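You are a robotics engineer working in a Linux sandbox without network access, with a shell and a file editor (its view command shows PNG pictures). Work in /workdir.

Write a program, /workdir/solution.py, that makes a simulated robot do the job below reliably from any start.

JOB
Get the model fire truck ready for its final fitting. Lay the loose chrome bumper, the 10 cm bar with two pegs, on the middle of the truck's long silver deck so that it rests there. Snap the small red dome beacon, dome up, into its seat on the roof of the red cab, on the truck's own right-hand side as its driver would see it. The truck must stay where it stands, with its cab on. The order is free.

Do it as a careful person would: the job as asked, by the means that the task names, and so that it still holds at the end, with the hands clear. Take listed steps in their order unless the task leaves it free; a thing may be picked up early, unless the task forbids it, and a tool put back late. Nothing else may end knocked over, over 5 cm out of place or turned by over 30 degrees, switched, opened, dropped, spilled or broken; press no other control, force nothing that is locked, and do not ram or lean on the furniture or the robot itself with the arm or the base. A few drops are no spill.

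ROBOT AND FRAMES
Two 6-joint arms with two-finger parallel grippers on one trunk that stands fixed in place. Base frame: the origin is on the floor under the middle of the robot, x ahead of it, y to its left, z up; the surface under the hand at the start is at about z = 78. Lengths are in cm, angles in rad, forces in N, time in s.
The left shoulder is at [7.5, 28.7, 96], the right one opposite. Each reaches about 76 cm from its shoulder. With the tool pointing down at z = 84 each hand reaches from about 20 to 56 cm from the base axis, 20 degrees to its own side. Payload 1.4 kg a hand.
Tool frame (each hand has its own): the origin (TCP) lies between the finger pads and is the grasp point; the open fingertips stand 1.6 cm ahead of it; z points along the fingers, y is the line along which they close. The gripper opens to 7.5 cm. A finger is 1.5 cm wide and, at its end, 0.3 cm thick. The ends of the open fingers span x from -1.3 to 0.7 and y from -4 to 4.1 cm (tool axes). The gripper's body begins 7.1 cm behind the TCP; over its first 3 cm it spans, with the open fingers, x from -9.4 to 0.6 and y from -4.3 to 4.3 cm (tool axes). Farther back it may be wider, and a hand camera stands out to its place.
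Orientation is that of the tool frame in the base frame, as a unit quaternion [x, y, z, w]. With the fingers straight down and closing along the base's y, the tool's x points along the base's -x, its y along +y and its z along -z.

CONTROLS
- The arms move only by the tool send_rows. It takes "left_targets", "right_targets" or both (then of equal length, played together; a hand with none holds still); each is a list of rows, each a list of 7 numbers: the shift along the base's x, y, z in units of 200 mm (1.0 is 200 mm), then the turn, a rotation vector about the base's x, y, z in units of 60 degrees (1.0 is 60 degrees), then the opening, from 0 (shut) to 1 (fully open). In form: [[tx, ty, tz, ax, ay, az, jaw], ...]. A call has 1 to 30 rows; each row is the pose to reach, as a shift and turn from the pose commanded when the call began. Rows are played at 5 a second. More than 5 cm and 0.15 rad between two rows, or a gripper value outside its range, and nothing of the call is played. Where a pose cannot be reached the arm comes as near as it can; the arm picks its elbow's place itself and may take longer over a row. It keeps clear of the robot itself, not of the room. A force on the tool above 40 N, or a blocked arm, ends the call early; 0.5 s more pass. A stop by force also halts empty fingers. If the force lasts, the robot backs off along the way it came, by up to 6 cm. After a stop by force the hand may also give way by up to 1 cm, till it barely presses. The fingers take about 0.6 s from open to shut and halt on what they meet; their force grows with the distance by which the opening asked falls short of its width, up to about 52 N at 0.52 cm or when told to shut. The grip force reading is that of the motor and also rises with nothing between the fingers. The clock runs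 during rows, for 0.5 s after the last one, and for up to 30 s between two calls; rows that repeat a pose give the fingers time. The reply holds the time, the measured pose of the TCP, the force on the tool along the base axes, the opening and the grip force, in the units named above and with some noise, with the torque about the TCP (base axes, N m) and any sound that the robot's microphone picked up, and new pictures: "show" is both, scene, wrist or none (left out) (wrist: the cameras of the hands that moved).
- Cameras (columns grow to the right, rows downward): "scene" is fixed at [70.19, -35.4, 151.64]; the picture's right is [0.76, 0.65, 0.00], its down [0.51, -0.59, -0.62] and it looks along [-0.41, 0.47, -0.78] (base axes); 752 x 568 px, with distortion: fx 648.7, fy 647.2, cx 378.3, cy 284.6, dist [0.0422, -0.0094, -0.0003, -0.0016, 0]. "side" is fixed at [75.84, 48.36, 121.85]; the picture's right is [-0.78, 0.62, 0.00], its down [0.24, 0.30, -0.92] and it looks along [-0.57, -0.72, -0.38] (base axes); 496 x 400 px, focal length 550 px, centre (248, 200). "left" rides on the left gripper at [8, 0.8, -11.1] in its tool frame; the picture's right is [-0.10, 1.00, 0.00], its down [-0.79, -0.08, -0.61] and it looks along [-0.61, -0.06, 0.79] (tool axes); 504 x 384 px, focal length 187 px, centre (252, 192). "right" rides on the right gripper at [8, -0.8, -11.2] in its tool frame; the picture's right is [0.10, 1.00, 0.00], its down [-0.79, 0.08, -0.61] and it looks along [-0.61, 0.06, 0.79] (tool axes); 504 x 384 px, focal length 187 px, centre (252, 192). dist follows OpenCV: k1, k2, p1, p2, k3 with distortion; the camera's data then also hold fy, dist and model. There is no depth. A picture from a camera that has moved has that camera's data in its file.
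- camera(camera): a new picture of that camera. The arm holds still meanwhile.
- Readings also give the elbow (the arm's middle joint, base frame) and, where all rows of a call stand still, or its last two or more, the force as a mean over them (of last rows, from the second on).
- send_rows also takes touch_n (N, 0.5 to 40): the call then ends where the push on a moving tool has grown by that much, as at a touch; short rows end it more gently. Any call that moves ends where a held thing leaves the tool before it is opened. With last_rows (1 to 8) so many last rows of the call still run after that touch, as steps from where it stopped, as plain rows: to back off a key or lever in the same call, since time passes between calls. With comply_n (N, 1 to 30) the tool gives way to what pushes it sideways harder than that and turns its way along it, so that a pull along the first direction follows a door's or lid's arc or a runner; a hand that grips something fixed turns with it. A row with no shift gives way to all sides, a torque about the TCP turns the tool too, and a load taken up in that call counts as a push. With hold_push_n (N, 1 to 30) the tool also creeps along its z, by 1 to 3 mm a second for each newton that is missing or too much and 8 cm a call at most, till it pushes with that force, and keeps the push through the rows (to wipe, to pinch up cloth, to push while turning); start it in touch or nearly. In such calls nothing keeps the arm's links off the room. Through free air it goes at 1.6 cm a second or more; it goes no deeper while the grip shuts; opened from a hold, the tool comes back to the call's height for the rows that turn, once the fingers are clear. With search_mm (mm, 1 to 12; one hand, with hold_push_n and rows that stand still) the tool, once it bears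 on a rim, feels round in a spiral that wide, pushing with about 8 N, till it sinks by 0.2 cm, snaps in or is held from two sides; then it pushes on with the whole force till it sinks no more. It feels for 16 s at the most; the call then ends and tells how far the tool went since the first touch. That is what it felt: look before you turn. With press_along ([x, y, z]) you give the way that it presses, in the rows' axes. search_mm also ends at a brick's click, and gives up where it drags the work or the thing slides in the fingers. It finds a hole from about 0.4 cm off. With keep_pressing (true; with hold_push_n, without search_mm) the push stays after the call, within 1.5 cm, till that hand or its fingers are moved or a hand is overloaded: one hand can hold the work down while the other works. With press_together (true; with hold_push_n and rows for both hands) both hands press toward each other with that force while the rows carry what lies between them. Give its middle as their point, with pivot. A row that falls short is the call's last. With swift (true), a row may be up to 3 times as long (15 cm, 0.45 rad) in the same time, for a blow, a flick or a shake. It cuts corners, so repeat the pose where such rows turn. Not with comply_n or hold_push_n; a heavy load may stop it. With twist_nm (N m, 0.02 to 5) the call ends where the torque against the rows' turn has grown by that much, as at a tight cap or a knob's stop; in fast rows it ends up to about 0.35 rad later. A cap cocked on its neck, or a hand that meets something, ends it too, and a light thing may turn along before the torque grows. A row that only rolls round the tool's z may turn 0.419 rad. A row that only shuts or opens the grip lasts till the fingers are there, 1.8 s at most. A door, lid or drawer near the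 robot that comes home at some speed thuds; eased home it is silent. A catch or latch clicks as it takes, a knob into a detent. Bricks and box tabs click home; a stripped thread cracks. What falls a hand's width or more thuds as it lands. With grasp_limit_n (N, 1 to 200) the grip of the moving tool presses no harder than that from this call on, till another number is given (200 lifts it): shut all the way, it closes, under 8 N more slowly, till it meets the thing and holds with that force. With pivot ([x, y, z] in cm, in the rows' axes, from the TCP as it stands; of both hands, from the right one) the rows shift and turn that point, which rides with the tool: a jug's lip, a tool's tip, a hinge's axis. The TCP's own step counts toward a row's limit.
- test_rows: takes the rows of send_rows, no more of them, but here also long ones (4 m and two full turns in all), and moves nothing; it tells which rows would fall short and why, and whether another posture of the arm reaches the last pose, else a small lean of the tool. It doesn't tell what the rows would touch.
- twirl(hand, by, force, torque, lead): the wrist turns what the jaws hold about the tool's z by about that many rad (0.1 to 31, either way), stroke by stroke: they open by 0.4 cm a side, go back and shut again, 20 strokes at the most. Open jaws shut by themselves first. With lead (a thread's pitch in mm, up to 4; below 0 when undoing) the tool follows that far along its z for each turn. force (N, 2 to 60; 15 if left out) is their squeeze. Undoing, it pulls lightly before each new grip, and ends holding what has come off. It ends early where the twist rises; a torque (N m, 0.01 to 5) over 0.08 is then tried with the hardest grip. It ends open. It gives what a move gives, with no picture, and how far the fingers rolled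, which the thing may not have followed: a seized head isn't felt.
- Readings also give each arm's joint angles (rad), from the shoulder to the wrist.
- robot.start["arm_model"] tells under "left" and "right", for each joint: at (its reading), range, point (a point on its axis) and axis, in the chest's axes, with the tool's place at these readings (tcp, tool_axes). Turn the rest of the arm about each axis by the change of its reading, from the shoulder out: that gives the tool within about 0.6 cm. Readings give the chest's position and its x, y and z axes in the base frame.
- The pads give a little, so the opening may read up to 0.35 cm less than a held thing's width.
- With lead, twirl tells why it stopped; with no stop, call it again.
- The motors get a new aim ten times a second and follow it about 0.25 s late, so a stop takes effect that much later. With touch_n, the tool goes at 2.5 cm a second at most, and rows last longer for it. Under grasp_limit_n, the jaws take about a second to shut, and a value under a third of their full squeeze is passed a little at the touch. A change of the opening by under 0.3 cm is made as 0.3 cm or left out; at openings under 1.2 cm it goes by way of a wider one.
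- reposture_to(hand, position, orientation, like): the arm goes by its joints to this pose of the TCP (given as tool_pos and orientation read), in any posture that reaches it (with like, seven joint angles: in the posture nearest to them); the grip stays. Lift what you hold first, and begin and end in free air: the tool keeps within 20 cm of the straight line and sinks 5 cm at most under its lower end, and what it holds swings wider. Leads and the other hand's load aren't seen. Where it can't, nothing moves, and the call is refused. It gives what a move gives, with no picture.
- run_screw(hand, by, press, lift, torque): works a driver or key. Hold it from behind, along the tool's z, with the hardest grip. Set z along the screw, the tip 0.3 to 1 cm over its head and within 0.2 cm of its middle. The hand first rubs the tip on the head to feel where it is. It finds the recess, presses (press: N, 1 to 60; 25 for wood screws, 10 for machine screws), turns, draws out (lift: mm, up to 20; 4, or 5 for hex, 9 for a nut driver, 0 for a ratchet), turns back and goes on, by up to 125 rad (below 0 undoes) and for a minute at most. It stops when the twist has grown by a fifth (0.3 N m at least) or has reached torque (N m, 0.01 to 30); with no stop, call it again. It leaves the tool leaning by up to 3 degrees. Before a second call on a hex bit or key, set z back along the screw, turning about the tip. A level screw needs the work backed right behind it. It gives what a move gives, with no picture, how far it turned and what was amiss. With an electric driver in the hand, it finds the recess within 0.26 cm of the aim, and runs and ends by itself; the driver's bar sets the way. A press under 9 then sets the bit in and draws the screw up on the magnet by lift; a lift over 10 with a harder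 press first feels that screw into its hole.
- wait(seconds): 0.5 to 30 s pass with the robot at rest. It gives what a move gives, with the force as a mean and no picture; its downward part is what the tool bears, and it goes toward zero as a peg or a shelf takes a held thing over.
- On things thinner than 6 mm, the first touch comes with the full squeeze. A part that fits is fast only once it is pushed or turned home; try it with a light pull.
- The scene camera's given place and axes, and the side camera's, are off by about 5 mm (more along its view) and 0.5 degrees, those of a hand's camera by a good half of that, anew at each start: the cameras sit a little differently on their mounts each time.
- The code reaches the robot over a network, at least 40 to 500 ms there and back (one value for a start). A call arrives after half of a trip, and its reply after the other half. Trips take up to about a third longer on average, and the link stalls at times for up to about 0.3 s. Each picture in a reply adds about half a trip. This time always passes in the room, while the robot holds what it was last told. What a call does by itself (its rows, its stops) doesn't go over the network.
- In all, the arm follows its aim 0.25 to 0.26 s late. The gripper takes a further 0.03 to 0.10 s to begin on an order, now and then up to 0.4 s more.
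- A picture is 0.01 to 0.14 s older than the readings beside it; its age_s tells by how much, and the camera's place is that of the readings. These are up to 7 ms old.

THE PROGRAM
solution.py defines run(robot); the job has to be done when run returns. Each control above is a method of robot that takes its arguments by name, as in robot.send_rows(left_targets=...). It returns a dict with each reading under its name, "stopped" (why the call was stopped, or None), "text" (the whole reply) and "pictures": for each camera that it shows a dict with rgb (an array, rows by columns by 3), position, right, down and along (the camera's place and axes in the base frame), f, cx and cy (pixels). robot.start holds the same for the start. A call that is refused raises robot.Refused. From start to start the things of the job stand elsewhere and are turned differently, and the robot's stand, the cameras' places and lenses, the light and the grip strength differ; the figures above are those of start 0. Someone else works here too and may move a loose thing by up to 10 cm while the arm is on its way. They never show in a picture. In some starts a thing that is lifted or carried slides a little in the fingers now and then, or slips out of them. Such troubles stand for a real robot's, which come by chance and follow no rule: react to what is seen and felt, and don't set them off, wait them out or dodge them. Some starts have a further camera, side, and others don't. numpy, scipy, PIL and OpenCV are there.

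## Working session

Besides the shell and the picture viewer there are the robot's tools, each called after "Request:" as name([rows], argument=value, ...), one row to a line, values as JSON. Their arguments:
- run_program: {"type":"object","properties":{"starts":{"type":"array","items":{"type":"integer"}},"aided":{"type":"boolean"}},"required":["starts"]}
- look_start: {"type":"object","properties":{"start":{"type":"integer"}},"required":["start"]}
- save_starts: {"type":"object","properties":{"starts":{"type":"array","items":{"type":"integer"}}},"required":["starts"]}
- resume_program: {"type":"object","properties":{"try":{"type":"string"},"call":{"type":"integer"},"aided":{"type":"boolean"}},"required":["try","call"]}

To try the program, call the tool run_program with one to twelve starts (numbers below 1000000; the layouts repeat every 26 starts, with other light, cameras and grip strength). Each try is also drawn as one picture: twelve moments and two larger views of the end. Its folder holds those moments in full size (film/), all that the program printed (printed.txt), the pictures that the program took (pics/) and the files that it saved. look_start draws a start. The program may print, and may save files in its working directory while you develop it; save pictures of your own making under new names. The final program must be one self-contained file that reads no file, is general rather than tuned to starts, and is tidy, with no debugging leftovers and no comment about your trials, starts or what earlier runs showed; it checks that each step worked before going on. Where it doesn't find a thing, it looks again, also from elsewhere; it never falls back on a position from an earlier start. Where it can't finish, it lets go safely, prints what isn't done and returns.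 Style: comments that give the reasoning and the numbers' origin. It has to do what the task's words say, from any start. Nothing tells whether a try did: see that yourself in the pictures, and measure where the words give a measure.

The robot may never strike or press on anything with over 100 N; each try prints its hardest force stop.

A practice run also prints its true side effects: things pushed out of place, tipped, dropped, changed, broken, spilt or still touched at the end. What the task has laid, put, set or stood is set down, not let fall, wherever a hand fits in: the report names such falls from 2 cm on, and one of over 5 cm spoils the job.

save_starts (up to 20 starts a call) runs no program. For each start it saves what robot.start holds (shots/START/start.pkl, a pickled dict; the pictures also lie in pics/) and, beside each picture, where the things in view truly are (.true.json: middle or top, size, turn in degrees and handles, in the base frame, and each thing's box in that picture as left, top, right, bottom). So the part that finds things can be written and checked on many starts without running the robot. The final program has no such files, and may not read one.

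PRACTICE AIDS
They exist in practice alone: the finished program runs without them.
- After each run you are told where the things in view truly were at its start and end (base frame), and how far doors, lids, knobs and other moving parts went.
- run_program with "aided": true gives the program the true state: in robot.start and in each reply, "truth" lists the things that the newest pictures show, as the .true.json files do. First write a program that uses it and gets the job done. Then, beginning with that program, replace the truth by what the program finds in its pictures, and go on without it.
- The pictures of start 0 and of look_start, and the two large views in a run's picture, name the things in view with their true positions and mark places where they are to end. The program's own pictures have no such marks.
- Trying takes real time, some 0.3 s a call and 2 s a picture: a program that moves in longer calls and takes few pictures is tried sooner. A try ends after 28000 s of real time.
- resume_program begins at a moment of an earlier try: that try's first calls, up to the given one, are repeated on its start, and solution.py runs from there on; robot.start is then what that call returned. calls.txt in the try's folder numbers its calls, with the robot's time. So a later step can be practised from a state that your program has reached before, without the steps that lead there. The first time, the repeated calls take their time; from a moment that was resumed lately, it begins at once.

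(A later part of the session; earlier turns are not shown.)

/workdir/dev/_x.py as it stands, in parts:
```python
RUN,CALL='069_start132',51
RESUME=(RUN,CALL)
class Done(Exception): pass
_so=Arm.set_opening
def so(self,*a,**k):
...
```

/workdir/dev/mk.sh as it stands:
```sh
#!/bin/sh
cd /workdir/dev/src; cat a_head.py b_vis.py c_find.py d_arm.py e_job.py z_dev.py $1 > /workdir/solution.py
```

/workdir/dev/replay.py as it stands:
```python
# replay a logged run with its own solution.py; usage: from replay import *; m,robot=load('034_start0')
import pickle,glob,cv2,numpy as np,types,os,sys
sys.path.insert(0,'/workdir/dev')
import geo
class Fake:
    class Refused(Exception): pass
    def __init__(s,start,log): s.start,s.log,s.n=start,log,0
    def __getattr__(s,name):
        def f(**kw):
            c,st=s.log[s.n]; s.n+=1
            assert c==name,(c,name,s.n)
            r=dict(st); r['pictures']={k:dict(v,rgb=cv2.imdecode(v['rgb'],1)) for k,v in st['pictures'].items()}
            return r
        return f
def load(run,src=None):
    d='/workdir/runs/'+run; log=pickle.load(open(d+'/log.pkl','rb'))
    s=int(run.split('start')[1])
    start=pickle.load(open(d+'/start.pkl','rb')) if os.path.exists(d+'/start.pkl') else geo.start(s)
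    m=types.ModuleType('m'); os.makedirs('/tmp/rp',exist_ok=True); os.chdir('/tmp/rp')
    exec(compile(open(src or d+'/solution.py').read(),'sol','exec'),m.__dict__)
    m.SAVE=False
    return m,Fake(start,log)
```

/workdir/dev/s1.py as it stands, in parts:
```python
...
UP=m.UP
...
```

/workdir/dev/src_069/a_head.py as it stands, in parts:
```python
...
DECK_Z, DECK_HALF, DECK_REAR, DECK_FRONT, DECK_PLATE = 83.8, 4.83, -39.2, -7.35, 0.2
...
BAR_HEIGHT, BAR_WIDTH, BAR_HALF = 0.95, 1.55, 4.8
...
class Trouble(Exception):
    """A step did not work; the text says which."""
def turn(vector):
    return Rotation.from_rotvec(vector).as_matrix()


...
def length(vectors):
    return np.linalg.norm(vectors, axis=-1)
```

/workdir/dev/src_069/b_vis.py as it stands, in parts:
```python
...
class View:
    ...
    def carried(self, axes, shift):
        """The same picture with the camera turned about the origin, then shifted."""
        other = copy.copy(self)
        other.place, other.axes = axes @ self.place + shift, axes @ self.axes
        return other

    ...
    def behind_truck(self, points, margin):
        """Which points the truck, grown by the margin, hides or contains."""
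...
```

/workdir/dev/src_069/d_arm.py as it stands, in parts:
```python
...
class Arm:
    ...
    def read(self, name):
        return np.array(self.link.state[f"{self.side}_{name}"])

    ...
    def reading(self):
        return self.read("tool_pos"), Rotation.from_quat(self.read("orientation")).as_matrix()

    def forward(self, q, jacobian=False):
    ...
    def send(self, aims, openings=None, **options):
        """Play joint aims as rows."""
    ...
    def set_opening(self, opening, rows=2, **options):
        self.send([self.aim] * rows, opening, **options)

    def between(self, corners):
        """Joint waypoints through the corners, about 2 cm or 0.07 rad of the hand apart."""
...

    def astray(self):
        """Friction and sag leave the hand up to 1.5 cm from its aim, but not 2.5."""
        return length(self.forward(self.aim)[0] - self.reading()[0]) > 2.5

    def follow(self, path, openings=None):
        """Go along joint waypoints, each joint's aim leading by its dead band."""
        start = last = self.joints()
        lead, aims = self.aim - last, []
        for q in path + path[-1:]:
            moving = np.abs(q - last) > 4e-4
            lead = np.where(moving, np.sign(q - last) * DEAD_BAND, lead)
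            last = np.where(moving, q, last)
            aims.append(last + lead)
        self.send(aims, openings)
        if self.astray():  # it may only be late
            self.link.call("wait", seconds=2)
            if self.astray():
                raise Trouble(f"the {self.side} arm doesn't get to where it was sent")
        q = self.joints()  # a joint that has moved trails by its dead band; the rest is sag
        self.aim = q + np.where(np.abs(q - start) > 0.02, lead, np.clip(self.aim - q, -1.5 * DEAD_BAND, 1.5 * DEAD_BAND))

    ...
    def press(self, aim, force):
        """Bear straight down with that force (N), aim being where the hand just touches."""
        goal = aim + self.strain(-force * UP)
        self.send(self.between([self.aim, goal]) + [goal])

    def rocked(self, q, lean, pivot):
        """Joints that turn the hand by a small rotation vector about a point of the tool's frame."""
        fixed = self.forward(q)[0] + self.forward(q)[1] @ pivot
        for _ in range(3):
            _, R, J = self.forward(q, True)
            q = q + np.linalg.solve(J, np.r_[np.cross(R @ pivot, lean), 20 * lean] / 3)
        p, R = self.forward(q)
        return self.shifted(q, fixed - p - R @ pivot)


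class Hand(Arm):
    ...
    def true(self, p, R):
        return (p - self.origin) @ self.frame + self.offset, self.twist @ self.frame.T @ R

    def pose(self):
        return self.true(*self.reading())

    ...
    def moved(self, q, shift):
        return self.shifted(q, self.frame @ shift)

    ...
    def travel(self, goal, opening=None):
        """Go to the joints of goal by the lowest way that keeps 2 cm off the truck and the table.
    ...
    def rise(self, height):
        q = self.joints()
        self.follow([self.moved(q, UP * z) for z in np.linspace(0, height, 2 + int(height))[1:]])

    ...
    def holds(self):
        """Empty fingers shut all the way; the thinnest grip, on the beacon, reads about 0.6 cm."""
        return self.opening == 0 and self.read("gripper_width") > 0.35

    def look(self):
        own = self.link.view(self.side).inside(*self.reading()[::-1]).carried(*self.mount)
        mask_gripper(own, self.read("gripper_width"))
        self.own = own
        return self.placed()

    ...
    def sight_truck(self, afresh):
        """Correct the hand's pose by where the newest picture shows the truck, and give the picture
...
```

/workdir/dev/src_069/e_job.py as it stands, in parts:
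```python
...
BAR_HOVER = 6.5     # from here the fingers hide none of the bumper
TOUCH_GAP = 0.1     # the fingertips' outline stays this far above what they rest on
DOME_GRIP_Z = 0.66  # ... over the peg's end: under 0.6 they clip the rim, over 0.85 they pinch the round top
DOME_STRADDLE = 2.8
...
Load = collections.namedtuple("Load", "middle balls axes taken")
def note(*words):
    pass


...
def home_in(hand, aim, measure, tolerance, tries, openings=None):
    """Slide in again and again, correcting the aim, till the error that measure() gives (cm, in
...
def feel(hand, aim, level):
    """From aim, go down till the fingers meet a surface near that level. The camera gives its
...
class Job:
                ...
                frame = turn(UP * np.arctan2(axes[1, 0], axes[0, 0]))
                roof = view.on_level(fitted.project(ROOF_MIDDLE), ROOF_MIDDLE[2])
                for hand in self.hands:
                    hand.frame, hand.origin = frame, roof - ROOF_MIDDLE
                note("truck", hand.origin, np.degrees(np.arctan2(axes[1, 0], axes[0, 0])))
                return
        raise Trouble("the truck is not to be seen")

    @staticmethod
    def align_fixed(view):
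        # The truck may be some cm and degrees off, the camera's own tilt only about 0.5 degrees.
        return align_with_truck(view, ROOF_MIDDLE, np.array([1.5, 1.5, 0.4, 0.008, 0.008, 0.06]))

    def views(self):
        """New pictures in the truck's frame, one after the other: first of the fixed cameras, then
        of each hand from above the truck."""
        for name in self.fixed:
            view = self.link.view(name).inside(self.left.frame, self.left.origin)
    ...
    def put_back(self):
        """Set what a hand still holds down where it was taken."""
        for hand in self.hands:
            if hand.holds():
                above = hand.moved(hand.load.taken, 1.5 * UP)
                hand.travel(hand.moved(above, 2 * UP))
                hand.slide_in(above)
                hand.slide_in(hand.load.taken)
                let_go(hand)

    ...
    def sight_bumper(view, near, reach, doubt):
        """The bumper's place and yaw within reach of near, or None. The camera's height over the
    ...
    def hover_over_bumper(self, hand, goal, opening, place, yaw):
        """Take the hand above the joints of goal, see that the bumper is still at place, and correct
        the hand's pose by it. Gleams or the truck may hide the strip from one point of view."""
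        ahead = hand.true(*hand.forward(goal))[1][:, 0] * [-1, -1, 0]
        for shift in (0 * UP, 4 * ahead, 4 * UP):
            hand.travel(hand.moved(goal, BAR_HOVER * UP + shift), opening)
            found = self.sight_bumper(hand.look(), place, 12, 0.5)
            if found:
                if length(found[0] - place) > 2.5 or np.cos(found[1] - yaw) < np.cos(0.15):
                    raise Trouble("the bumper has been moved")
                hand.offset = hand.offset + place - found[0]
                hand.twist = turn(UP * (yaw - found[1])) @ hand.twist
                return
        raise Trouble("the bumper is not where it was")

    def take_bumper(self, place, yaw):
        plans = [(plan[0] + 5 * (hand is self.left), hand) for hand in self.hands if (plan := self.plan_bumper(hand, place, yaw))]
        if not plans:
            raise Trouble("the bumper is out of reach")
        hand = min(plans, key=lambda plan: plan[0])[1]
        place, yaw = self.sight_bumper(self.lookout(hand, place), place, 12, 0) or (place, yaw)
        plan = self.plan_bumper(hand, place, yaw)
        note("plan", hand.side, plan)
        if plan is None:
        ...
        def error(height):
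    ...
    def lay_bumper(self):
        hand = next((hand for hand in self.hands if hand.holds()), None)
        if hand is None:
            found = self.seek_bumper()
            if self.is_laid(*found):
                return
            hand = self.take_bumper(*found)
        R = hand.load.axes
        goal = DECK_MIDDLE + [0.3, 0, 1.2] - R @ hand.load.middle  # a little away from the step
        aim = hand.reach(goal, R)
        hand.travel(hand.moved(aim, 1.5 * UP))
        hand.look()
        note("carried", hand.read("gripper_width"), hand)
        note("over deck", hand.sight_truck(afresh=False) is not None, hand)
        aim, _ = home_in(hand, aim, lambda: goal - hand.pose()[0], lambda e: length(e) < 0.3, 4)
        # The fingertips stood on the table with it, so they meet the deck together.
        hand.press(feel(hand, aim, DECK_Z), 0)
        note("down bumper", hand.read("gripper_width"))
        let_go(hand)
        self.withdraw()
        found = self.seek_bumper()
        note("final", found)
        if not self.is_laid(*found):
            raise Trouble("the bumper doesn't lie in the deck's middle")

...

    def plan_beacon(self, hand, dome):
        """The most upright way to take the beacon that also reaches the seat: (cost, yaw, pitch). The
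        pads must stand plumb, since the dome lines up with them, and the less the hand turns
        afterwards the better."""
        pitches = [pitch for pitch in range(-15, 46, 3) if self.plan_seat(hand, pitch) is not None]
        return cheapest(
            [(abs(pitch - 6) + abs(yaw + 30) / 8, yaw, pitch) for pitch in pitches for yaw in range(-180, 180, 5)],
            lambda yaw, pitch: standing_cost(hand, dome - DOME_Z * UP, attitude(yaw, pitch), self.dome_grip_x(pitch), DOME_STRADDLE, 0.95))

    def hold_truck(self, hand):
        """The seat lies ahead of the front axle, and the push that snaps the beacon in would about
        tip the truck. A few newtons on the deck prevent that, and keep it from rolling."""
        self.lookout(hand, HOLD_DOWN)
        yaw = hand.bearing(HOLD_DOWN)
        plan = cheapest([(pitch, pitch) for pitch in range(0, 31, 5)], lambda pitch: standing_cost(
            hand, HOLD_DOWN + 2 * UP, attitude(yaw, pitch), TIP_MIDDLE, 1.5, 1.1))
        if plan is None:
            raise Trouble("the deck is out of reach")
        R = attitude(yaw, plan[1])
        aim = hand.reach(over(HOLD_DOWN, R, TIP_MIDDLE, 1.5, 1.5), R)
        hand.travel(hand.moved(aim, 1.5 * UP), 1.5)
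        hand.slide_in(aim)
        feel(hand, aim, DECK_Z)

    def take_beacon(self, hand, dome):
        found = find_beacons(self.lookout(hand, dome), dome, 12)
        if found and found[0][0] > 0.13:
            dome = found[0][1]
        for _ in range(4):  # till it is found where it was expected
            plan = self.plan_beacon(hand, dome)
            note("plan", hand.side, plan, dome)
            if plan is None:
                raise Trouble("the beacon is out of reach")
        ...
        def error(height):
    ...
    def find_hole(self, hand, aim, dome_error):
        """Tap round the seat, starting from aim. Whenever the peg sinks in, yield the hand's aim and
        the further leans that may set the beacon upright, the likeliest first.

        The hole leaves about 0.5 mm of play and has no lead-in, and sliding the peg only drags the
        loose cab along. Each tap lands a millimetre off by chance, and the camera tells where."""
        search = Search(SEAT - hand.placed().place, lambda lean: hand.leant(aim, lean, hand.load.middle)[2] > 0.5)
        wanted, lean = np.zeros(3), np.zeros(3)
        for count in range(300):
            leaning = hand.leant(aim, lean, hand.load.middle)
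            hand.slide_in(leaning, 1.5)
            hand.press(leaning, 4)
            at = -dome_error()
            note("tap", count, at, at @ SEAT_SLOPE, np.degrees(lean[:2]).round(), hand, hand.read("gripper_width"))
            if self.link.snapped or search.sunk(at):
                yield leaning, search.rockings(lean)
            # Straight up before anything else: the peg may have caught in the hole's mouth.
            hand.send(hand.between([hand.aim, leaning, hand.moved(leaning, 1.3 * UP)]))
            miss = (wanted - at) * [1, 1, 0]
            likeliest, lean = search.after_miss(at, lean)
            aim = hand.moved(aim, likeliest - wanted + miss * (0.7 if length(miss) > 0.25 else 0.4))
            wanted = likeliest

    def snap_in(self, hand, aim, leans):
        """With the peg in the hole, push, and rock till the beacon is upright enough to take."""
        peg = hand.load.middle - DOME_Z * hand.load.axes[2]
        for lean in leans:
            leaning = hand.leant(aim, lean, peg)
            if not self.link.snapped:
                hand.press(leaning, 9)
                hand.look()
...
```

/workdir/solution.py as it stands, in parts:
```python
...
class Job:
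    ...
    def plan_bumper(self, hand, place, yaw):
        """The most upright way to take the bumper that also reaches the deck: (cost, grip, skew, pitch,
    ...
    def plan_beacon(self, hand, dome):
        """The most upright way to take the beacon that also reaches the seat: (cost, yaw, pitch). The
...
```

```bash
cd /workdir/dev; python3 - <<'EOF'
import re
p='src/d_arm.py'; s=open(p).read()
s=s.replace("""        self.send(aims, openings)
        if self.astray():  # it may only be late""","""        self.send(self.between([self.aim, aims[0]])[:-1] + aims, opening)
        if self.astray():  # it may only be late""")
s=s.replace("def follow(self, path, openings=None):","def follow(self, path, opening=None):")
s=s.replace("""    def astray(self):
        \"\"\"Friction and sag leave the hand up to 1.5 cm from its aim, but not 2.5.\"\"\"
        return length(self.forward(self.aim)[0] - self.reading()[0]) > 2.5
""","""    def lag(self):
        \"\"\"From the hand to its aim.\"\"\"
        return self.forward(self.aim)[0] - self.reading()[0]

    def astray(self):
        \"\"\"Friction and sag leave the hand up to 1.5 cm from its aim, but not 2.5.\"\"\"
        return length(self.lag()) > 2.5
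""")
open(p,'w').write(s)

p='src/e_job.py'; s=open(p).read()
old=s[s.index("        ahead = hand.true(*hand.forward(goal))[1][:, 0]"):s.index("    def take_bumper")]
new='''        ahead = hand.true(*hand.forward(goal))[1][:, 0] * [-1, -1, 0]
        stands = [hand.moved(goal, (BAR_HOVER + up) * UP + by * ahead) for up in (0, 4) for by in (0, 4, 8)]
        strip = place + np.array([(x, y, BAR_HEIGHT) for x in (-1, 1) for y in (-3, 3)]) @ turn(UP * yaw).T
        free = [q for q in stands if not hand.own.carried(*hand.true(*hand.forward(q))[::-1]).behind_truck(strip, 0).any()]
        for q in free[:3]:
            hand.travel(q, opening)
            found = self.sight_bumper(hand.look(), place, 12, 0.5)
            if found:
                if length(found[0] - place) > 2.5 or np.cos(found[1] - yaw) < np.cos(0.15):
                    raise Trouble("the bumper has been moved")
                hand.offset = hand.offset + place - found[0]
                hand.twist = turn(UP * (yaw - found[1])) @ hand.twist
                return
        if free:
            raise Trouble("the bumper is not where it was")
        hand.travel(stands[0], opening)  # the truck that hides it has to serve as the landmark
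        hand.look()
        hand.sight_truck(afresh=False)

'''
s=s.replace(old,new)
s=s.replace('''        hand.press(feel(hand, aim, DECK_Z), 0)
''','''        hand.press(feel(hand, aim, DECK_Z), 0)
        hand.rise(0.25)  # fingers that open while they bear on the deck would roll the truck
''')
s=s.replace("[(abs(pitch - 6) + abs(yaw + 30) / 8, yaw, pitch) for pitch in pitches for yaw in range(-180, 180, 5)],",
 "[(abs(pitch - 6) + 3 * max(0, pitch - 30) + abs(yaw + 30) / 8, yaw, pitch) for pitch in pitches for yaw in range(-180, 180, 5)],")
s=s.replace("DOME_STRADDLE, 0.95))","DOME_STRADDLE, 1.1))")
s=s.replace("DOME_GRIP_Z = 0.66","DOME_GRIP_Z = 0.65")
old=s[s.index("        for _ in range(3):\n            aim, there = home_in"):s.index("        if hand.holds():\n            hand.load = Load(held")]
new='''        sags = []

        def centred(e):
            # A hand that has come to rest lower than usual springs back up as soon as it closes.
            sags.append(hand.lag()[2])
            return (len(sags) > 4 and sags[-1] < np.median(sags) + 0.03
                    and abs(e @ R[:, 1]) < 0.04 and abs(e[2]) < 0.06 and length(e[:2]) < 0.1)

        for again in (True, True, False):
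            aim, there = home_in(hand, aim, lambda: error(DOME_GRIP_Z), centred, 90, (2.6, 1.6))
            if not there:
                raise Trouble("the fingers won't centre on the beacon")
            p, now = hand.pose()
            held = now.T @ (dome - p) * [1, 0, 1]
            note("before close", hand, held, np.array(sags))
            hand.set_opening(0, 1)
            hand.look()
            note("closed", hand, hand.read("gripper_width"), hand.pose()[0] - p)
            if not (again and hand.holds() and hand.read("gripper_width") <= 0.55):
                break
            # Narrower than the dome's 0.6: it is pinched by its round top and would squirt out.
            hand.set_opening(1.6, 1)
            hand.offset[2] += 0.05
'''
s=s.replace(old,new)
s=s.replace('''            # Straight up before anything else: the peg may have caught in the hole's mouth.
            hand.send(hand.between([hand.aim, leaning, hand.moved(leaning, 1.3 * UP)]))
''','''            # Straight up before anything else: the peg may have caught in the hole's mouth.
            hand.press(leaning, 0)
            for height in (1.3, 1.6, 1.9, 2.2):
                hand.send(hand.between([hand.aim, hand.moved(leaning, height * UP)]))
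                if hand.reading()[0][2] > level + 0.5:
                    break
            # This is a light pull, too. The snap isn't always heard; then the loose cab comes along.
            gain = -dome_error()[2] - at[2]
            note("  pull", height, hand.reading()[0][2] - level, gain)
            if gain < 0.2:
                self.link.snapped = True
                hand.press(leaning, 9)
                yield leaning, [np.zeros(3)]
''')
s=s.replace('''            at = -dome_error()
''','''            at, level = -dome_error(), hand.reading()[0][2]
''')
open(p,'w').write(s)
EOF
grep -n "cat o7\|cover" *.py | head; cat o8.py | head -40; cat s1.py | head -30
```

```text
from geo import *
cs=scene_cams()
F=[]
for c in cs:
    g=np.log(c.rgb[...,1]+10.)+np.log(c.rgb[...,0]+10.); F.append(np.minimum(abs(g-cv2.GaussianBlur(g,(0,0),2)),.15).astype(np.float32))
for x0,y0 in ((2.7,-1.3),(2.7,.7),(-2.7,-1.3),(-2.7,.7)):
    best=[]
    for z in np.arange(87,87.8,.05):
        P=plane(x0-.5,x0+.5,y0-.5,y0+.5,z,.02); A=cv2.GaussianBlur(np.mean([c.warp(P,f)[0] for c,f in zip(cs,F)],0),(0,0),6)
        i=np.unravel_index(A.argmax(),A.shape); best.append((A.max(),P[i]))
    print(max(best,key=lambda t:t[0]))
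import sys,types,numpy as np,cv2
cv2.setNumThreads(1)
src=open('/workdir/solution.py').read()
for a,b in zip(sys.argv[1::2],sys.argv[2::2]):
    assert a in src,a
    src=src.replace(a,b)
m=types.ModuleType('m'); exec(src,m.__dict__)
UP=m.UP
def trial(f,s,lev,seed):
    rng=np.random.default_rng(seed)
    S=m.Search(np.array([1.,0,0]),lambda l:True)
    tau=np.radians(f*S.across+s*S.along)
    hole=np.array([-1.6*lev+rng.normal()*0.09,rng.normal()*0.06,0])
    want=np.zeros(3); lean=np.zeros(3); bias=rng.normal(size=3)*0.08; last=lean
    for n in range(1,301):
        if (lean!=last).any(): bias=bias+rng.normal(size=3)*0.06
        last=lean
        true=want+bias+rng.normal(size=3)*0.055; t=tau+lean
        peg=true-0.8*np.cross(t,UP)
        if np.linalg.norm((peg-hole)[:2])<0.055 and rng.random()<np.exp(-0.5*(np.linalg.norm(t)/0.12)**2): return n
        at=true+rng.normal(size=3)*0.025; at[2]=lev-0.24*at[0]+rng.normal()*0.03
        miss=(want-at)*[1,1,0]; want,lean=S.after_miss(at,lean); bias=bias+miss*0.4
    return 999
print(sys.argv[1:])
for f,s,lev in ((0,0,.08),(-7,1,-.05),(-13,-1,-.05),(-8,0,.1),(17,-6,.12),(15,0,.1)):
    r=np.array([trial(f,s,lev,k) for k in range(50)]); print(f,s,np.percentile(r,(50,75,90)).round(),'>100: %.2f >300: %.2f'%((r>100).mean(),(r==999).mean()))
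```

```bash
cd /workdir/dev; ./mk.sh; nproc; cat > cov.py <<'EOF'
from replay import *
import geo
from multiprocessing import Pool
cv2.setNumThreads(1)
def job(cab):
    m,robot=load('069_start130','/workdir/solution.py'); j=m.Job(robot)
    for h in j.hands: h.frame,h.origin=np.eye(3),np.array([*cab,0.])
    return m,j
CABS=[(40,4.8),(40,9.8),(40,14.8),(45,9.8),(45,14.8),(50,14.8)]
def one(a):
    cab,seed=a; m,j=job(cab); rng=np.random.default_rng(seed); out=[]
    while len(out)<12:
        p=np.array([rng.uniform(8.4,13.7),rng.uniform(-36.6,-13.6),78]); 
        if not 16<cab[1]+p[1]+45<60 and 0: continue
        d=rng.uniform(2,10); t=rng.uniform(0,6.28); p[:2]+=d*np.array([np.cos(t),np.sin(t)]); yaw=rng.uniform(-np.pi,np.pi)
        c=np.array([(-.8,-5,0),(-.8,5,0),(.8,5,0),(.8,-5,0),(2.75,1.3,0),(2.75,-1.3,0)])@m.turn(m.UP*yaw).T+p
        if c[:,0].min()<5.8: continue
        pl=[j.plan_bumper(h,p,yaw) for h in j.hands]
        out.append((cab,p[:2].round(1),round(np.degrees(yaw)),[None if x is None else round(x[0]) for x in pl]))
    return out
if __name__=='__main__':
    for cab in CABS:
        m,j=job(cab); print(cab,j.plan_beacon(j.left,np.array([12,-2.8,78.8])))
    R=sum(Pool(os.cpu_count()).map(one,[(c,s+10*i) for i,c in enumerate(CABS) for s in range(3)]),[])
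    bad=[r for r in R if r[3]==[None,None]]; print(len(R),len(bad))
    for r in bad: print(r)
EOF
python3 - <<'EOF'
import pickle,numpy as np
L=pickle.load(open('/workdir/runs/069_start130/log.pkl','rb'))
print(open('/workdir/runs/069_start130/notes.txt').readline()); print([t for t in L[4][1]['truth'] if 'cab' in t['name'] or 'bumper' in t['name']])
EOF
time python3 cov.py
```

```text
2
#3 truck [39.56  4.56  0.  ] 0.02 

[{'name': 'chrome bumper', 'centre': [51.4, -10.1, 79.4], 'size': [3.7, 9.6, 2.5], 'yaw': 105.0, 'tilt': 2, 'foot_top_z': [78.0, 80.8]}, {'name': 'truck cab', 'centre': [40.0, 4.8, 83.8], 'size': [11.1, 9.9, 7.6], 'yaw': -90.0, 'tilt': 0, 'foot_top_z': [80.0, 87.6]}]
(40, 4.8) (21.447705699660574, -55, 24)
(40, 9.8) (17.203370523876295, -55, 18)
(40, 14.8) (12.125, -55, 15)
(45, 9.8) (28.547468589673763, -55, 30)
(45, 14.8) (24.125, -55, 27)
(50, 14.8) (67.52083998570556, -50, 33)
216 10
((50, 14.8), array([ 18.9, -18.5]), -95, [None, None])
((50, 14.8), array([ 16.9, -24.2]), -140, [None, None])
((50, 14.8), array([ 22.7, -22.4]), 36, [None, None])
((50, 14.8), array([ 17.7, -25.1]), -95, [None, None])
((50, 14.8), array([ 18.8, -23.2]), 93, [None, None])
((50, 14.8), array([ 15.9, -21.4]), -146, [None, None])
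((50, 14.8), array([ 14.6, -26.8]), 25, [None, None])
((50, 14.8), array([ 17.8, -23.1]), 18, [None, None])
((50, 14.8), array([ 14.5, -18.7]), -128, [None, None])
((50, 14.8), array([ 18.5, -23.3]), -114, [None, None])
real	5m13.599s
user	9m0.666s
sys	0m0.520s
```

```bash
cd /workdir/dev; python3 - <<'EOF'
s=open('src_069/e_job.py').read()
a=s[s.index("    def plan_beacon"):s.index("    def hold_truck")]
b=s[s.index("    def take_beacon"):s.index("    @staticmethod\n    def sight_load")]
open('y14.py','w').write("RESUME=(RUN,CALL)\nclass Old:\n"+a+b+"Job.plan_beacon=Old.plan_beacon; Job.take_beacon=Old.take_beacon; DOME_GRIP_Z=0.66\n")
EOF
./rs.sh y14.py 069_start130 62; python3 -c "import ast;ast.parse(open('/workdir/solution.py').read())"
```

```text
(no output)
```

Request:
resume_program(try="069_start130", call=62, aided=true)

```text
start 130: the program ran to its end; ended at 224 s after 39 calls; force stops 0; side effects: none; picture: runs/076_start130/film.png
truly, at the start (base frame, cm): chrome bumper middle [51.4, -10.1, 79.4], turned 105.0 degrees; truck deck top [40.2, -13.8, 83.8], turned -90.0 degrees; truck cab middle [40.0, 4.8, 83.8], turned -90.0 degrees; front left wheel middle [35.8, 2.5, 80.1], turned to -0.0 degrees (shut 0.0, open 360.0); boom rest middle [40.0, -2.7, 85.1], turned -90.0 degrees; rear left wheel middle [36.5, -25.4, 80.1], turned to -0.0 degrees (shut 0.0, open 360.0); model fire truck middle [39.9, -12.9, 82.1], turned -90.0 degrees; front right wheel middle [44.2, 2.5, 80.1], turned to -0.0 degrees (shut 0.0, open 360.0); rear right wheel middle [43.4, -25.4, 80.1], turned to -0.0 degrees (shut 0.0, open 360.0); roof beacon middle [52.0, 2.0, 78.6], turned -90.0 degrees
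truly, at the end (base frame, cm): chrome bumper middle [40.3, -13.8, 85.0], turned 180.0 degrees; truck deck top [40.2, -14.0, 83.8], turned -90.0 degrees; truck cab middle [39.9, 4.7, 83.8], turned -89.0 degrees; rear left wheel middle [36.5, -25.6, 80.1], turned to 5.6 degrees (shut 0.0, open 360.0); rear right wheel middle [43.4, -25.6, 80.1], turned to 5.6 degrees (shut 0.0, open 360.0); model fire truck middle [39.9, -13.1, 82.1], turned -90.0 degrees; roof beacon middle [42.5, 5.1, 87.7], turned -66.0 degrees; boom rest middle [40.0, -2.9, 85.1], turned -90.0 degrees; front left wheel middle [35.8, 2.3, 80.1], turned to 5.6 degrees (shut 0.0, open 360.0)
truly, parts that move: front left wheel turns from 0 (shut) to 360 (open) degrees: -0 at the start, -0 to 5.9 on the way, 5.6 at the end; rear left wheel turns from 0 (shut) to 360 (open) degrees: -0 at the start, -0 to 5.9 on the way, 5.6 at the end; front right wheel turns from 0 (shut) to 360 (open) degrees: -0 at the start, -0 to 5.9 on the way, 5.6 at the end; rear right wheel turns from 0 (shut) to 360 (open) degrees: -0 at the start, -0 to 5.9 on the way, 5.6 at the end
```

```bash
cd /workdir/dev; ./mk.sh; grep -A14 "tap 0" /workdir/runs/076_start130/notes.txt | cut -c1-170; cat /workdir/runs/076_start130/printed.txt; tail -8 /workdir/runs/076_start130/notes.txt | cut -c1-170
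```

```text
#62 tap 0 [ 0.12 -0.03 -0.06] -0.03 [0. 0.] <l dp[-0.38 -0.01  0.05] dR[ 0.4 -0.3  0.5] be[ 2.6  0.4 87.7] t1 y-66> 0.58 
#66   pull 1.60 0.62 -0.20 
#69 opened <l dp[-0.34 -0.03 -0.78] dR[ 0.4 -0.3  0.5] be[ 2.6  0.4 87.7] t0 y-66> True 
#72 released <l dp[-0.34 -0.03 -0.78] dR[ 0.4 -0.3  0.5] be[ 2.6  0.5 87.7] t0 y-66> True 
#77 sight bumper 0.25 [ -3.52 -10.47  83.8 ] None bu[ 11.5 -14.8  79.4] t2 y105
#77 sight bumper 0.89 [ 11.79 -15.66  78.  ] ([ 11.71 -15.69  77.99] 1.84) bu[ 11.5 -14.8  79.4] t2 y105
#79 lookout <r dp[-0.49 -0.64  0.  ] dR[-0.6  2.4  1.2] be[ 2.6  0.4 87.7] t0 y-66> True 
#79 sight bumper 0.68 [ 11.9  -15.63  78.  ] ([ 11.88 -15.56  78.  ] 1.83) bu[ 11.5 -14.8  79.4] t2 y105
#79 plan right (8.00 (-90 (-0.15 0 0) 2.80 0) 0 8 0) 
#81 sight bumper 0.95 [ 12.33 -15.    77.5 ] ([ 11.83 -15.24  78.04] 1.84) bu[ 11.5 -14.8  79.4] t2 y105
#83   track bumper ([ 11.83 -15.58  78.12] 1.83) bu[ 11.5 -14.8  79.4] t2 y105
#83   home_in [-0.04  0.04 -0.08] 
#84 touch <r dp[-0.46 -0.97  0.  ] dR[-0.6  2.4  1. ] be[ 2.6  0.4 87.7] t0 y-66> 0.90 0.11 
#86   track bumper ([ 11.82 -15.58  78.  ] 1.83) bu[ 11.6 -14.8  79.4] t2 y104
#86   home_in [-0.   -0.14 -0.  ] 
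#91 carried 1.42 <r dp[-0.46 -0.97 -0.11] dR[-0.6  2.4  1. ] be[ 2.6  0.4 87.7] t0 y-66> 
#91 over deck True <r dp[-0.38 -0.97 -0.1 ] dR[-0.6  2.4  1. ] be[ 2.6  0.4 87.7] t0 y-66> 
#92   home_in [-0.09 -0.08 -0.07] 
#93 touch <r dp[-0.38 -0.97 -0.1 ] dR[-0.6  2.4  1. ] be[ 2.6  0.5 87.7] t0 y-66> 0.90 0.02 
#95 down bumper 1.42 bu[  0.3 -18.4  85.5] t0 y180
#101 sight bumper 0.54 [  1.2 -18.4  83.8] ([  1.3  -18.48  83.8 ] 3.14) bu[  0.4 -18.5  85. ] t0 y180
#101 final ([  1.31 -18.48  83.8 ] 3.14) bu[  0.4 -18.5  85. ] t0 y180
#101 cpu 9.19 
```

Request:
run_program(starts=[131,132,137,138,139,140,141,142], aided=true)

```text
start 131: the program ran to its end; ended at 306 s after 207 calls; force stops 0; side effects: none; picture: runs/077_start131/film.png
truly, at the start (base frame, cm): chrome bumper middle [56.3, -9.4, 79.2], turned 9.0 degrees; truck deck top [45.2, -8.8, 83.8], turned -90.0 degrees; truck cab middle [45.0, 9.8, 83.8], turned -90.0 degrees; front left wheel middle [40.8, 7.5, 80.1], turned to -0.0 degrees (shut 0.0, open 360.0); boom rest middle [45.0, 2.3, 85.1], turned -90.0 degrees; model fire truck middle [44.9, -7.9, 82.1], turned -90.0 degrees; rear left wheel middle [41.5, -20.4, 80.1], turned to -0.0 degrees (shut 0.0, open 360.0); front right wheel middle [49.2, 7.5, 80.1], turned to -0.0 degrees (shut 0.0, open 360.0); roof beacon middle [57.0, 7.0, 78.6], turned -90.0 degrees
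truly, at the end (base frame, cm): chrome bumper middle [45.7, -8.8, 85.0], turned -2.0 degrees; truck deck top [45.2, -9.0, 83.8], turned -90.0 degrees; truck cab middle [44.9, 9.6, 83.8], turned -89.0 degrees; rear left wheel middle [41.6, -20.6, 80.1], turned to 5.6 degrees (shut 0.0, open 360.0); roof beacon middle [47.5, 10.1, 87.7], turned -69.0 degrees; front left wheel middle [40.8, 7.3, 80.1], turned to 5.6 degrees (shut 0.0, open 360.0)
truly, parts that move: front left wheel turns from 0 (shut) to 360 (open) degrees: -0 at the start, -0 to 5.7 on the way, 5.6 at the end; rear left wheel turns from 0 (shut) to 360 (open) degrees: -0 at the start, -0 to 5.6 on the way, 5.6 at the end; front right wheel turns from 0 (shut) to 360 (open) degrees: -0 at the start, -0 to 5.6 on the way, 5.5 at the end; rear right wheel turns from 0 (shut) to 360 (open) degrees: 5.5 at the start, 5.5 to 5.5 on the way, 5.5 at the end
   #163 heard: snap
lay_bumper: the bumper has been moved

start 132: the program ran to its end; ended at 168 s after 98 calls; force stops 0; side effects: none; picture: runs/077_start132/film.png
truly, at the start (base frame, cm): chrome bumper middle [52.1, -7.6, 79.4], turned 147.0 degrees; truck deck top [40.2, -8.8, 83.8], turned -90.0 degrees; truck cab middle [40.0, 9.8, 83.8], turned -90.0 degrees; boom rest middle [40.0, 2.3, 85.1], turned -90.0 degrees; front left wheel middle [35.8, 7.5, 80.1], turned to -0.0 degrees (shut 0.0, open 360.0); front right wheel middle [44.2, 7.5, 80.1], turned to -0.0 degrees (shut 0.0, open 360.0); model fire truck middle [39.9, -7.9, 82.1], turned -90.0 degrees; roof beacon middle [52.0, 7.0, 78.6], turned -90.0 degrees; rear left wheel middle [36.5, -20.4, 80.1], turned to -0.0 degrees (shut 0.0, open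 360.0); rear right wheel middle [43.4, -20.4, 80.1], turned to -0.0 degrees (shut 0.0, open 360.0); wax tin middle [60.5, -48.0, 78.7], turned -90.0 degrees
truly, at the end (base frame, cm): chrome bumper middle [40.5, -8.9, 85.0], turned -177.0 degrees; truck deck top [40.2, -9.0, 83.8], turned -90.0 degrees; truck cab middle [39.8, 9.6, 83.8], turned -89.0 degrees; rear left wheel middle [36.6, -20.6, 80.1], turned to 5.6 degrees (shut 0.0, open 360.0); rear right wheel middle [43.5, -20.6, 80.1], turned to 5.6 degrees (shut 0.0, open 360.0); roof beacon middle [42.4, 10.1, 87.7], turned -70.0 degrees; front left wheel middle [35.8, 7.3, 80.1], turned to 5.6 degrees (shut 0.0, open 360.0); front right wheel middle [44.2, 7.3, 80.1], turned to 5.6 degrees (shut 0.0, open 360.0); model fire truck middle [39.9, -8.1, 82.1], turned -90.0 degrees; boom rest middle [40.0, 2.1, 85.1], turned -90.0 degrees; wax tin middle [60.5, -48.0, 78.7], turned -90.0 degrees
truly, parts that move: front left wheel turns from 0 (shut) to 360 (open) degrees: -0 at the start, -0 to 5.6 on the way, 5.6 at the end; front right wheel turns from 0 (shut) to 360 (open) degrees: -0 at the start, -0 to 5.6 on the way, 5.6 at the end; rear left wheel turns from 0 (shut) to 360 (open) degrees: -0 at the start, -0 to 5.6 on the way, 5.6 at the end; rear right wheel turns from 0 (shut) to 360 (open) degrees: -0 at the start, -0 to 5.6 on the way, 5.6 at the end; clothes peg leg turns from 0 (shut) to 14 (open) degrees: -0 at the start, -0 to -0 on the way, -0 at the end; magnifier head turns from -15 (shut) to 60 (open) degrees: -0 at the start, -0 to -0 on the way, -0 at the end; boom turns from 0 (shut) to 45 (open) degrees: 0 at the start, 0 to 0 on the way, 0 at the end
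   #62 heard: snap

start 137: the program ran to its end; ended at 185 s after 115 calls; force stops 0; side effects: none; picture: runs/077_start137/film.png
truly, at the start (base frame, cm): chrome bumper middle [56.9, 0.3, 79.4], turned -93.0 degrees; truck deck top [45.2, -3.8, 83.8], turned -90.0 degrees; truck cab middle [45.0, 14.8, 83.8], turned -90.0 degrees; front left wheel middle [40.8, 12.5, 80.1], turned to -0.0 degrees (shut 0.0, open 360.0); boom rest middle [45.0, 7.4, 85.1], turned -90.0 degrees; front right wheel middle [49.2, 12.5, 80.1], turned to -0.0 degrees (shut 0.0, open 360.0); model fire truck middle [44.9, -2.9, 82.1], turned -90.0 degrees; roof beacon middle [57.0, 12.0, 78.6], turned -90.0 degrees; rear left wheel middle [41.5, -15.4, 80.1], turned to -0.0 degrees (shut 0.0, open 360.0); rear right wheel middle [48.4, -15.4, 80.1], turned to -0.0 degrees (shut 0.0, open 360.0); wax tin middle [65.5, -43.0, 78.7], turned -90.0 degrees; dusting brush middle [60.7, -63.4, 78.5], turned -89.0 degrees
truly, at the end (base frame, cm): chrome bumper middle [46.2, -3.4, 85.0], turned -177.0 degrees; truck deck top [45.2, -4.0, 83.8], turned -90.0 degrees; truck cab middle [45.0, 14.4, 83.8], turned -89.0 degrees; roof beacon middle [47.6, 14.8, 87.7], turned -71.0 degrees; rear left wheel middle [41.6, -15.6, 80.1], turned to 5.5 degrees (shut 0.0, open 360.0); front left wheel middle [40.8, 12.3, 80.1], turned to 5.6 degrees (shut 0.0, open 360.0); rear right wheel middle [48.5, -15.6, 80.1], turned to 5.6 degrees (shut 0.0, open 360.0); boom rest middle [45.0, 7.1, 85.1], turned -90.0 degrees; front right wheel middle [49.2, 12.3, 80.1], turned to 5.6 degrees (shut 0.0, open 360.0)
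truly, parts that move: front left wheel turns from 0 (shut) to 360 (open) degrees: -0 at the start, -0 to 5.7 on the way, 5.6 at the end; front right wheel turns from 0 (shut) to 360 (open) degrees: -0 at the start, -0 to 5.7 on the way, 5.6 at the end; rear left wheel turns from 0 (shut) to 360 (open) degrees: -0 at the start, -0 to 5.6 on the way, 5.5 at the end; rear right wheel turns from 0 (shut) to 360 (open) degrees: -0 at the start, -0 to 5.7 on the way, 5.6 at the end
   #79 heard: snap

start 138: the program ran to its end; ended at 246 s after 134 calls; force stops 0; side effects: none; picture: runs/077_start138/film.png
truly, at the start (base frame, cm): chrome bumper middle [57.3, -5.2, 79.2], turned -8.0 degrees; truck deck top [45.2, -8.8, 83.8], turned -90.0 degrees; truck cab middle [45.0, 9.8, 83.8], turned -90.0 degrees; front left wheel middle [40.8, 7.5, 80.1], turned to -0.0 degrees (shut 0.0, open 360.0); boom rest middle [45.0, 2.4, 85.1], turned -90.0 degrees; front right wheel middle [49.2, 7.5, 80.1], turned to -0.0 degrees (shut 0.0, open 360.0); model fire truck middle [44.9, -7.9, 82.1], turned -90.0 degrees; rear left wheel middle [41.5, -20.4, 80.1], turned to -0.0 degrees (shut 0.0, open 360.0); roof beacon middle [57.0, 7.0, 78.6], turned -90.0 degrees; rear right wheel middle [48.4, -20.4, 80.1], turned to -0.0 degrees (shut 0.0, open 360.0); wax tin middle [65.5, -48.0, 78.7], turned -90.0 degrees
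truly, at the end (base frame, cm): chrome bumper middle [46.0, -9.4, 85.0], turned 3.0 degrees; truck deck top [45.2, -9.4, 83.8], turned -90.0 degrees; truck cab middle [44.9, 9.2, 83.8], turned -89.0 degrees; rear left wheel middle [41.6, -21.0, 80.1], turned to 16.9 degrees (shut 0.0, open 360.0); rear right wheel middle [48.5, -21.0, 80.1], turned to 16.5 degrees (shut 0.0, open 360.0); roof beacon middle [47.5, 9.6, 87.7], turned -70.0 degrees; model fire truck middle [44.9, -8.6, 82.1], turned -90.0 degrees
truly, parts that move: front left wheel turns from 0 (shut) to 360 (open) degrees: -0 at the start, -0 to 5.9 on the way, 5.8 at the end; front right wheel turns from 0 (shut) to 360 (open) degrees: -0 at the start, -0 to 17.2 on the way, 16.9 at the end; rear left wheel turns from 0 (shut) to 360 (open) degrees: -0 at the start, -0 to 16.9 on the way, 16.9 at the end; rear right wheel turns from 0 (shut) to 360 (open) degrees: -0 at the start, -0 to 16.8 on the way, 16.5 at the end; magnifier head turns from -15 (shut) to 60 (open) degrees: -0 at the start, -0 to -0 on the way, -0 at the end
   #92 heard: snap
lay_bumper: the bumper has been moved

start 139: the program ran to its end; ended at 416 s after 236 calls; force stops 0; side effects: none; picture: runs/077_start139/film.png
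truly, at the start (base frame, cm): chrome bumper middle [52.1, -12.0, 79.4], turned 139.0 degrees; truck deck top [40.2, -3.8, 83.8], turned -90.0 degrees; truck cab middle [40.0, 14.8, 83.8], turned -90.0 degrees; boom rest middle [40.0, 7.3, 85.1], turned -90.0 degrees; front left wheel middle [35.8, 12.5, 80.1], turned to -0.0 degrees (shut 0.0, open 360.0); front right wheel middle [44.2, 12.5, 80.1], turned to -0.0 degrees (shut 0.0, open 360.0); model fire truck middle [39.9, -2.9, 82.1], turned -90.0 degrees; roof beacon middle [52.0, 12.0, 78.6], turned -90.0 degrees; rear left wheel middle [36.5, -15.4, 80.1], turned to -0.0 degrees (shut 0.0, open 360.0); rear right wheel middle [43.4, -15.4, 80.1], turned to -0.0 degrees (shut 0.0, open 360.0); wax tin middle [60.5, -43.0, 78.7], turned -90.0 degrees; dusting brush middle [55.7, -63.4, 78.5], turned -89.0 degrees; cement brush middle [59.5, -61.1, 78.3], turned -92.0 degrees; wide paint brush middle [63.0, -61.2, 78.4], turned -86.0 degrees
truly, at the end (base frame, cm): chrome bumper middle [40.2, -4.0, 85.0], turned -179.0 degrees; truck deck top [40.2, -4.0, 83.8], turned -90.0 degrees; truck cab middle [40.0, 14.6, 83.8], turned -90.0 degrees; rear left wheel middle [36.6, -15.6, 80.1], turned to 5.6 degrees (shut 0.0, open 360.0); rear right wheel middle [43.5, -15.6, 80.1], turned to 5.6 degrees (shut 0.0, open 360.0); boom rest middle [40.0, 7.1, 85.1], turned -90.0 degrees; front right wheel middle [44.2, 12.3, 80.1], turned to 5.6 degrees (shut 0.0, open 360.0); roof beacon middle [48.6, 16.2, 78.5], turned 100.0 degrees; wax tin middle [60.5, -43.0, 78.7], turned -90.0 degrees
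truly, parts that move: front left wheel turns from 0 (shut) to 360 (open) degrees: -0 at the start, -0 to 5.8 on the way, 5.6 at the end; front right wheel turns from 0 (shut) to 360 (open) degrees: -0 at the start, -0 to 5.7 on the way, 5.6 at the end; rear left wheel turns from 0 (shut) to 360 (open) degrees: -0 at the start, -0 to 5.7 on the way, 5.6 at the end; rear right wheel turns from 0 (shut) to 360 (open) degrees: -0 at the start, -0 to 5.8 on the way, 5.6 at the end
seat_beacon: the beacon is not in the fingers
   #159 heard: thud
   #159 stopped in row 1 (left hand): the held thing left the tool; the commanded pose is now the measured one
seat_beacon: the left arm was stopped: stopped in row 1 (left hand): the held thing left the tool; the commanded pose is now the measured one
seat_beacon: the beacon is not where it was
seat_beacon: the beacon is not where it was
seat_beacon: the beacon is not where it was
Not done: the beacon is not in its seat

start 140: the program ran to its end; ended at 226 s after 160 calls; force stops 0; side effects: none; picture: runs/077_start140/film.png
truly, at the start (base frame, cm): chrome bumper middle [57.3, -10.0, 79.3], turned 146.0 degrees; truck deck top [45.2, -8.8, 83.8], turned -90.0 degrees; truck cab middle [45.0, 9.8, 83.8], turned -90.0 degrees; front left wheel middle [40.8, 7.5, 80.1], turned to -0.0 degrees (shut 0.0, open 360.0); rear left wheel middle [41.5, -20.4, 80.1], turned to -0.0 degrees (shut 0.0, open 360.0); boom rest middle [45.0, 2.3, 85.1], turned -90.0 degrees; model fire truck middle [44.9, -7.9, 82.1], turned -90.0 degrees; rear right wheel middle [48.4, -20.4, 80.1], turned to -0.0 degrees (shut 0.0, open 360.0); front right wheel middle [49.2, 7.5, 80.1], turned to -0.0 degrees (shut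 0.0, open 360.0); roof beacon middle [57.0, 7.0, 78.6], turned -90.0 degrees
truly, at the end (base frame, cm): chrome bumper middle [45.6, -9.3, 85.0], turned -179.0 degrees; truck deck top [45.2, -9.0, 83.8], turned -90.0 degrees; truck cab middle [45.0, 9.5, 83.8], turned -89.0 degrees; rear left wheel middle [41.6, -20.6, 80.1], turned to 5.3 degrees (shut 0.0, open 360.0); rear right wheel middle [48.5, -20.6, 80.1], turned to 5.6 degrees (shut 0.0, open 360.0); roof beacon middle [47.6, 10.0, 87.7], turned -69.0 degrees; front left wheel middle [40.8, 7.3, 80.1], turned to 5.7 degrees (shut 0.0, open 360.0); model fire truck middle [44.9, -8.1, 82.1], turned -90.0 degrees
truly, parts that move: front left wheel turns from 0 (shut) to 360 (open) degrees: -0 at the start, -0 to 6.3 on the way, 5.7 at the end; rear left wheel turns from 0 (shut) to 360 (open) degrees: -0 at the start, -0 to 5.3 on the way, 5.3 at the end; rear right wheel turns from 0 (shut) to 360 (open) degrees: -0 at the start, -0 to 6.4 on the way, 5.6 at the end; front right wheel turns from 0 (shut) to 360 (open) degrees: -0 at the start, -0 to 6.3 on the way, 5.7 at the end; magnifier head turns from -15 (shut) to 60 (open) degrees: -0 at the start, -0 to -0 on the way, -0 at the end; boom turns from 0 (shut) to 45 (open) degrees: 0 at the start, 0 to 0 on the way, 0 at the end
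   #114 heard: snap

start 141: the program ran to its end; ended at 328 s after 169 calls; force stops 0; side effects: none; picture: runs/077_start141/film.png
truly, at the start (base frame, cm): chrome bumper middle [51.5, -19.3, 79.2], turned -30.0 degrees; truck deck top [40.2, -3.8, 83.8], turned -90.0 degrees; truck cab middle [40.0, 14.8, 83.8], turned -90.0 degrees; boom rest middle [40.0, 7.3, 85.1], turned -90.0 degrees; front left wheel middle [35.8, 12.5, 80.1], turned to -0.0 degrees (shut 0.0, open 360.0); front right wheel middle [44.2, 12.5, 80.1], turned to -0.0 degrees (shut 0.0, open 360.0); model fire truck middle [39.9, -2.9, 82.1], turned -90.0 degrees; roof beacon middle [52.0, 12.0, 78.6], turned -90.0 degrees; rear left wheel middle [36.5, -15.4, 80.1], turned to -0.0 degrees (shut 0.0, open 360.0); rear right wheel middle [43.4, -15.4, 80.1], turned to -0.0 degrees (shut 0.0, open 360.0); wax tin middle [60.5, -43.0, 78.7], turned -90.0 degrees; dusting brush middle [55.7, -63.4, 78.5], turned -89.0 degrees; cement brush middle [59.5, -61.1, 78.3], turned -92.0 degrees; wide paint brush middle [63.0, -61.2, 78.4], turned -86.0 degrees
truly, at the end (base frame, cm): chrome bumper middle [40.3, -3.5, 85.0], turned 0.0 degrees; truck deck top [40.2, -3.6, 83.8], turned -90.0 degrees; truck cab middle [39.8, 14.9, 83.8], turned -88.0 degrees; roof beacon middle [42.4, 15.4, 87.7], turned -70.0 degrees; rear left wheel middle [36.5, -15.2, 80.1], turned to -5.6 degrees (shut 0.0, open 360.0); rear right wheel middle [43.4, -15.2, 80.1], turned to -5.6 degrees (shut 0.0, open 360.0); boom rest middle [40.0, 7.6, 85.1], turned -90.0 degrees; front right wheel middle [44.2, 12.7, 80.1], turned to -5.6 degrees (shut 0.0, open 360.0); wax tin middle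 [60.5, -43.0, 78.7], turned -90.0 degrees; model fire truck middle [39.9, -2.7, 82.1], turned -90.0 degrees
truly, parts that move: front left wheel turns from 0 (shut) to 360 (open) degrees: -0 at the start, -5.6 to 5.7 on the way, -5.6 at the end; front right wheel turns from 0 (shut) to 360 (open) degrees: -0 at the start, -5.6 to 9.6 on the way, -5.6 at the end; rear left wheel turns from 0 (shut) to 360 (open) degrees: -0 at the start, -5.6 to 9.4 on the way, -5.6 at the end; rear right wheel turns from 0 (shut) to 360 (open) degrees: -0 at the start, -5.6 to 9.6 on the way, -5.6 at the end; magnifier head turns from -15 (shut) to 60 (open) degrees: -0 at the start, -0 to -0 on the way, -0 at the end; boom turns from 0 (shut) to 45 (open) degrees: 0 at the start, 0 to 0 on the way, 0 at the end; boom extension slides from 0 (shut) to 150 (open) mm: 0 at the start, 0 to 0 on the way, 0 at the end
   #75 heard: snap
lay_bumper: the bumper doesn't lie in the deck's middle
lay_bumper: the bumper doesn't lie in the deck's middle

start 142: the program ran to its end; ended at 220 s after 142 calls; force stops 0; side effects: none; picture: runs/077_start142/film.png
truly, at the start (base frame, cm): chrome bumper middle [54.3, -23.0, 79.2], turned 10.0 degrees; truck deck top [45.2, -8.8, 83.8], turned -90.0 degrees; truck cab middle [45.0, 9.8, 83.8], turned -90.0 degrees; front left wheel middle [40.8, 7.5, 80.1], turned to -0.0 degrees (shut 0.0, open 360.0); boom rest middle [45.0, 2.3, 85.1], turned -90.0 degrees; front right wheel middle [49.2, 7.5, 80.1], turned to -0.0 degrees (shut 0.0, open 360.0); model fire truck middle [44.9, -7.9, 82.1], turned -90.0 degrees; rear left wheel middle [41.5, -20.4, 80.1], turned to -0.0 degrees (shut 0.0, open 360.0);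 rear right wheel middle [48.4, -20.4, 80.1], turned to -0.0 degrees (shut 0.0, open 360.0); wax tin middle [65.5, -48.0, 78.7], turned -90.0 degrees
truly, at the end (base frame, cm): chrome bumper middle [45.1, -9.2, 85.0], turned 0.0 degrees; truck deck top [45.2, -9.0, 83.8], turned -90.0 degrees; truck cab middle [45.1, 9.7, 83.8], turned -91.0 degrees; rear left wheel middle [41.5, -20.6, 80.1], turned to 5.5 degrees (shut 0.0, open 360.0); rear right wheel middle [48.4, -20.6, 80.1], turned to 5.6 degrees (shut 0.0, open 360.0); roof beacon middle [47.7, 10.1, 87.7], turned -72.0 degrees; front left wheel middle [40.8, 7.3, 80.1], turned to 5.6 degrees (shut 0.0, open 360.0); model fire truck middle [44.9, -8.1, 82.1], turned -90.0 degrees
truly, parts that move: front left wheel turns from 0 (shut) to 360 (open) degrees: -0 at the start, -0 to 5.6 on the way, 5.6 at the end; front right wheel turns from 0 (shut) to 360 (open) degrees: -0 at the start, -0 to 5.6 on the way, 5.6 at the end; rear left wheel turns from 0 (shut) to 360 (open) degrees: -0 at the start, -0 to 5.6 on the way, 5.5 at the end; rear right wheel turns from 0 (shut) to 360 (open) degrees: -0 at the start, -0 to 5.6 on the way, 5.6 at the end; magnifier head turns from -15 (shut) to 60 (open) degrees: -0 at the start, -0 to -0 on the way, -0 at the end; boom turns from 0 (shut) to 45 (open) degrees: 0 at the start, 0 to 0 on the way, 0 at the end
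   #104 heard: snap
```

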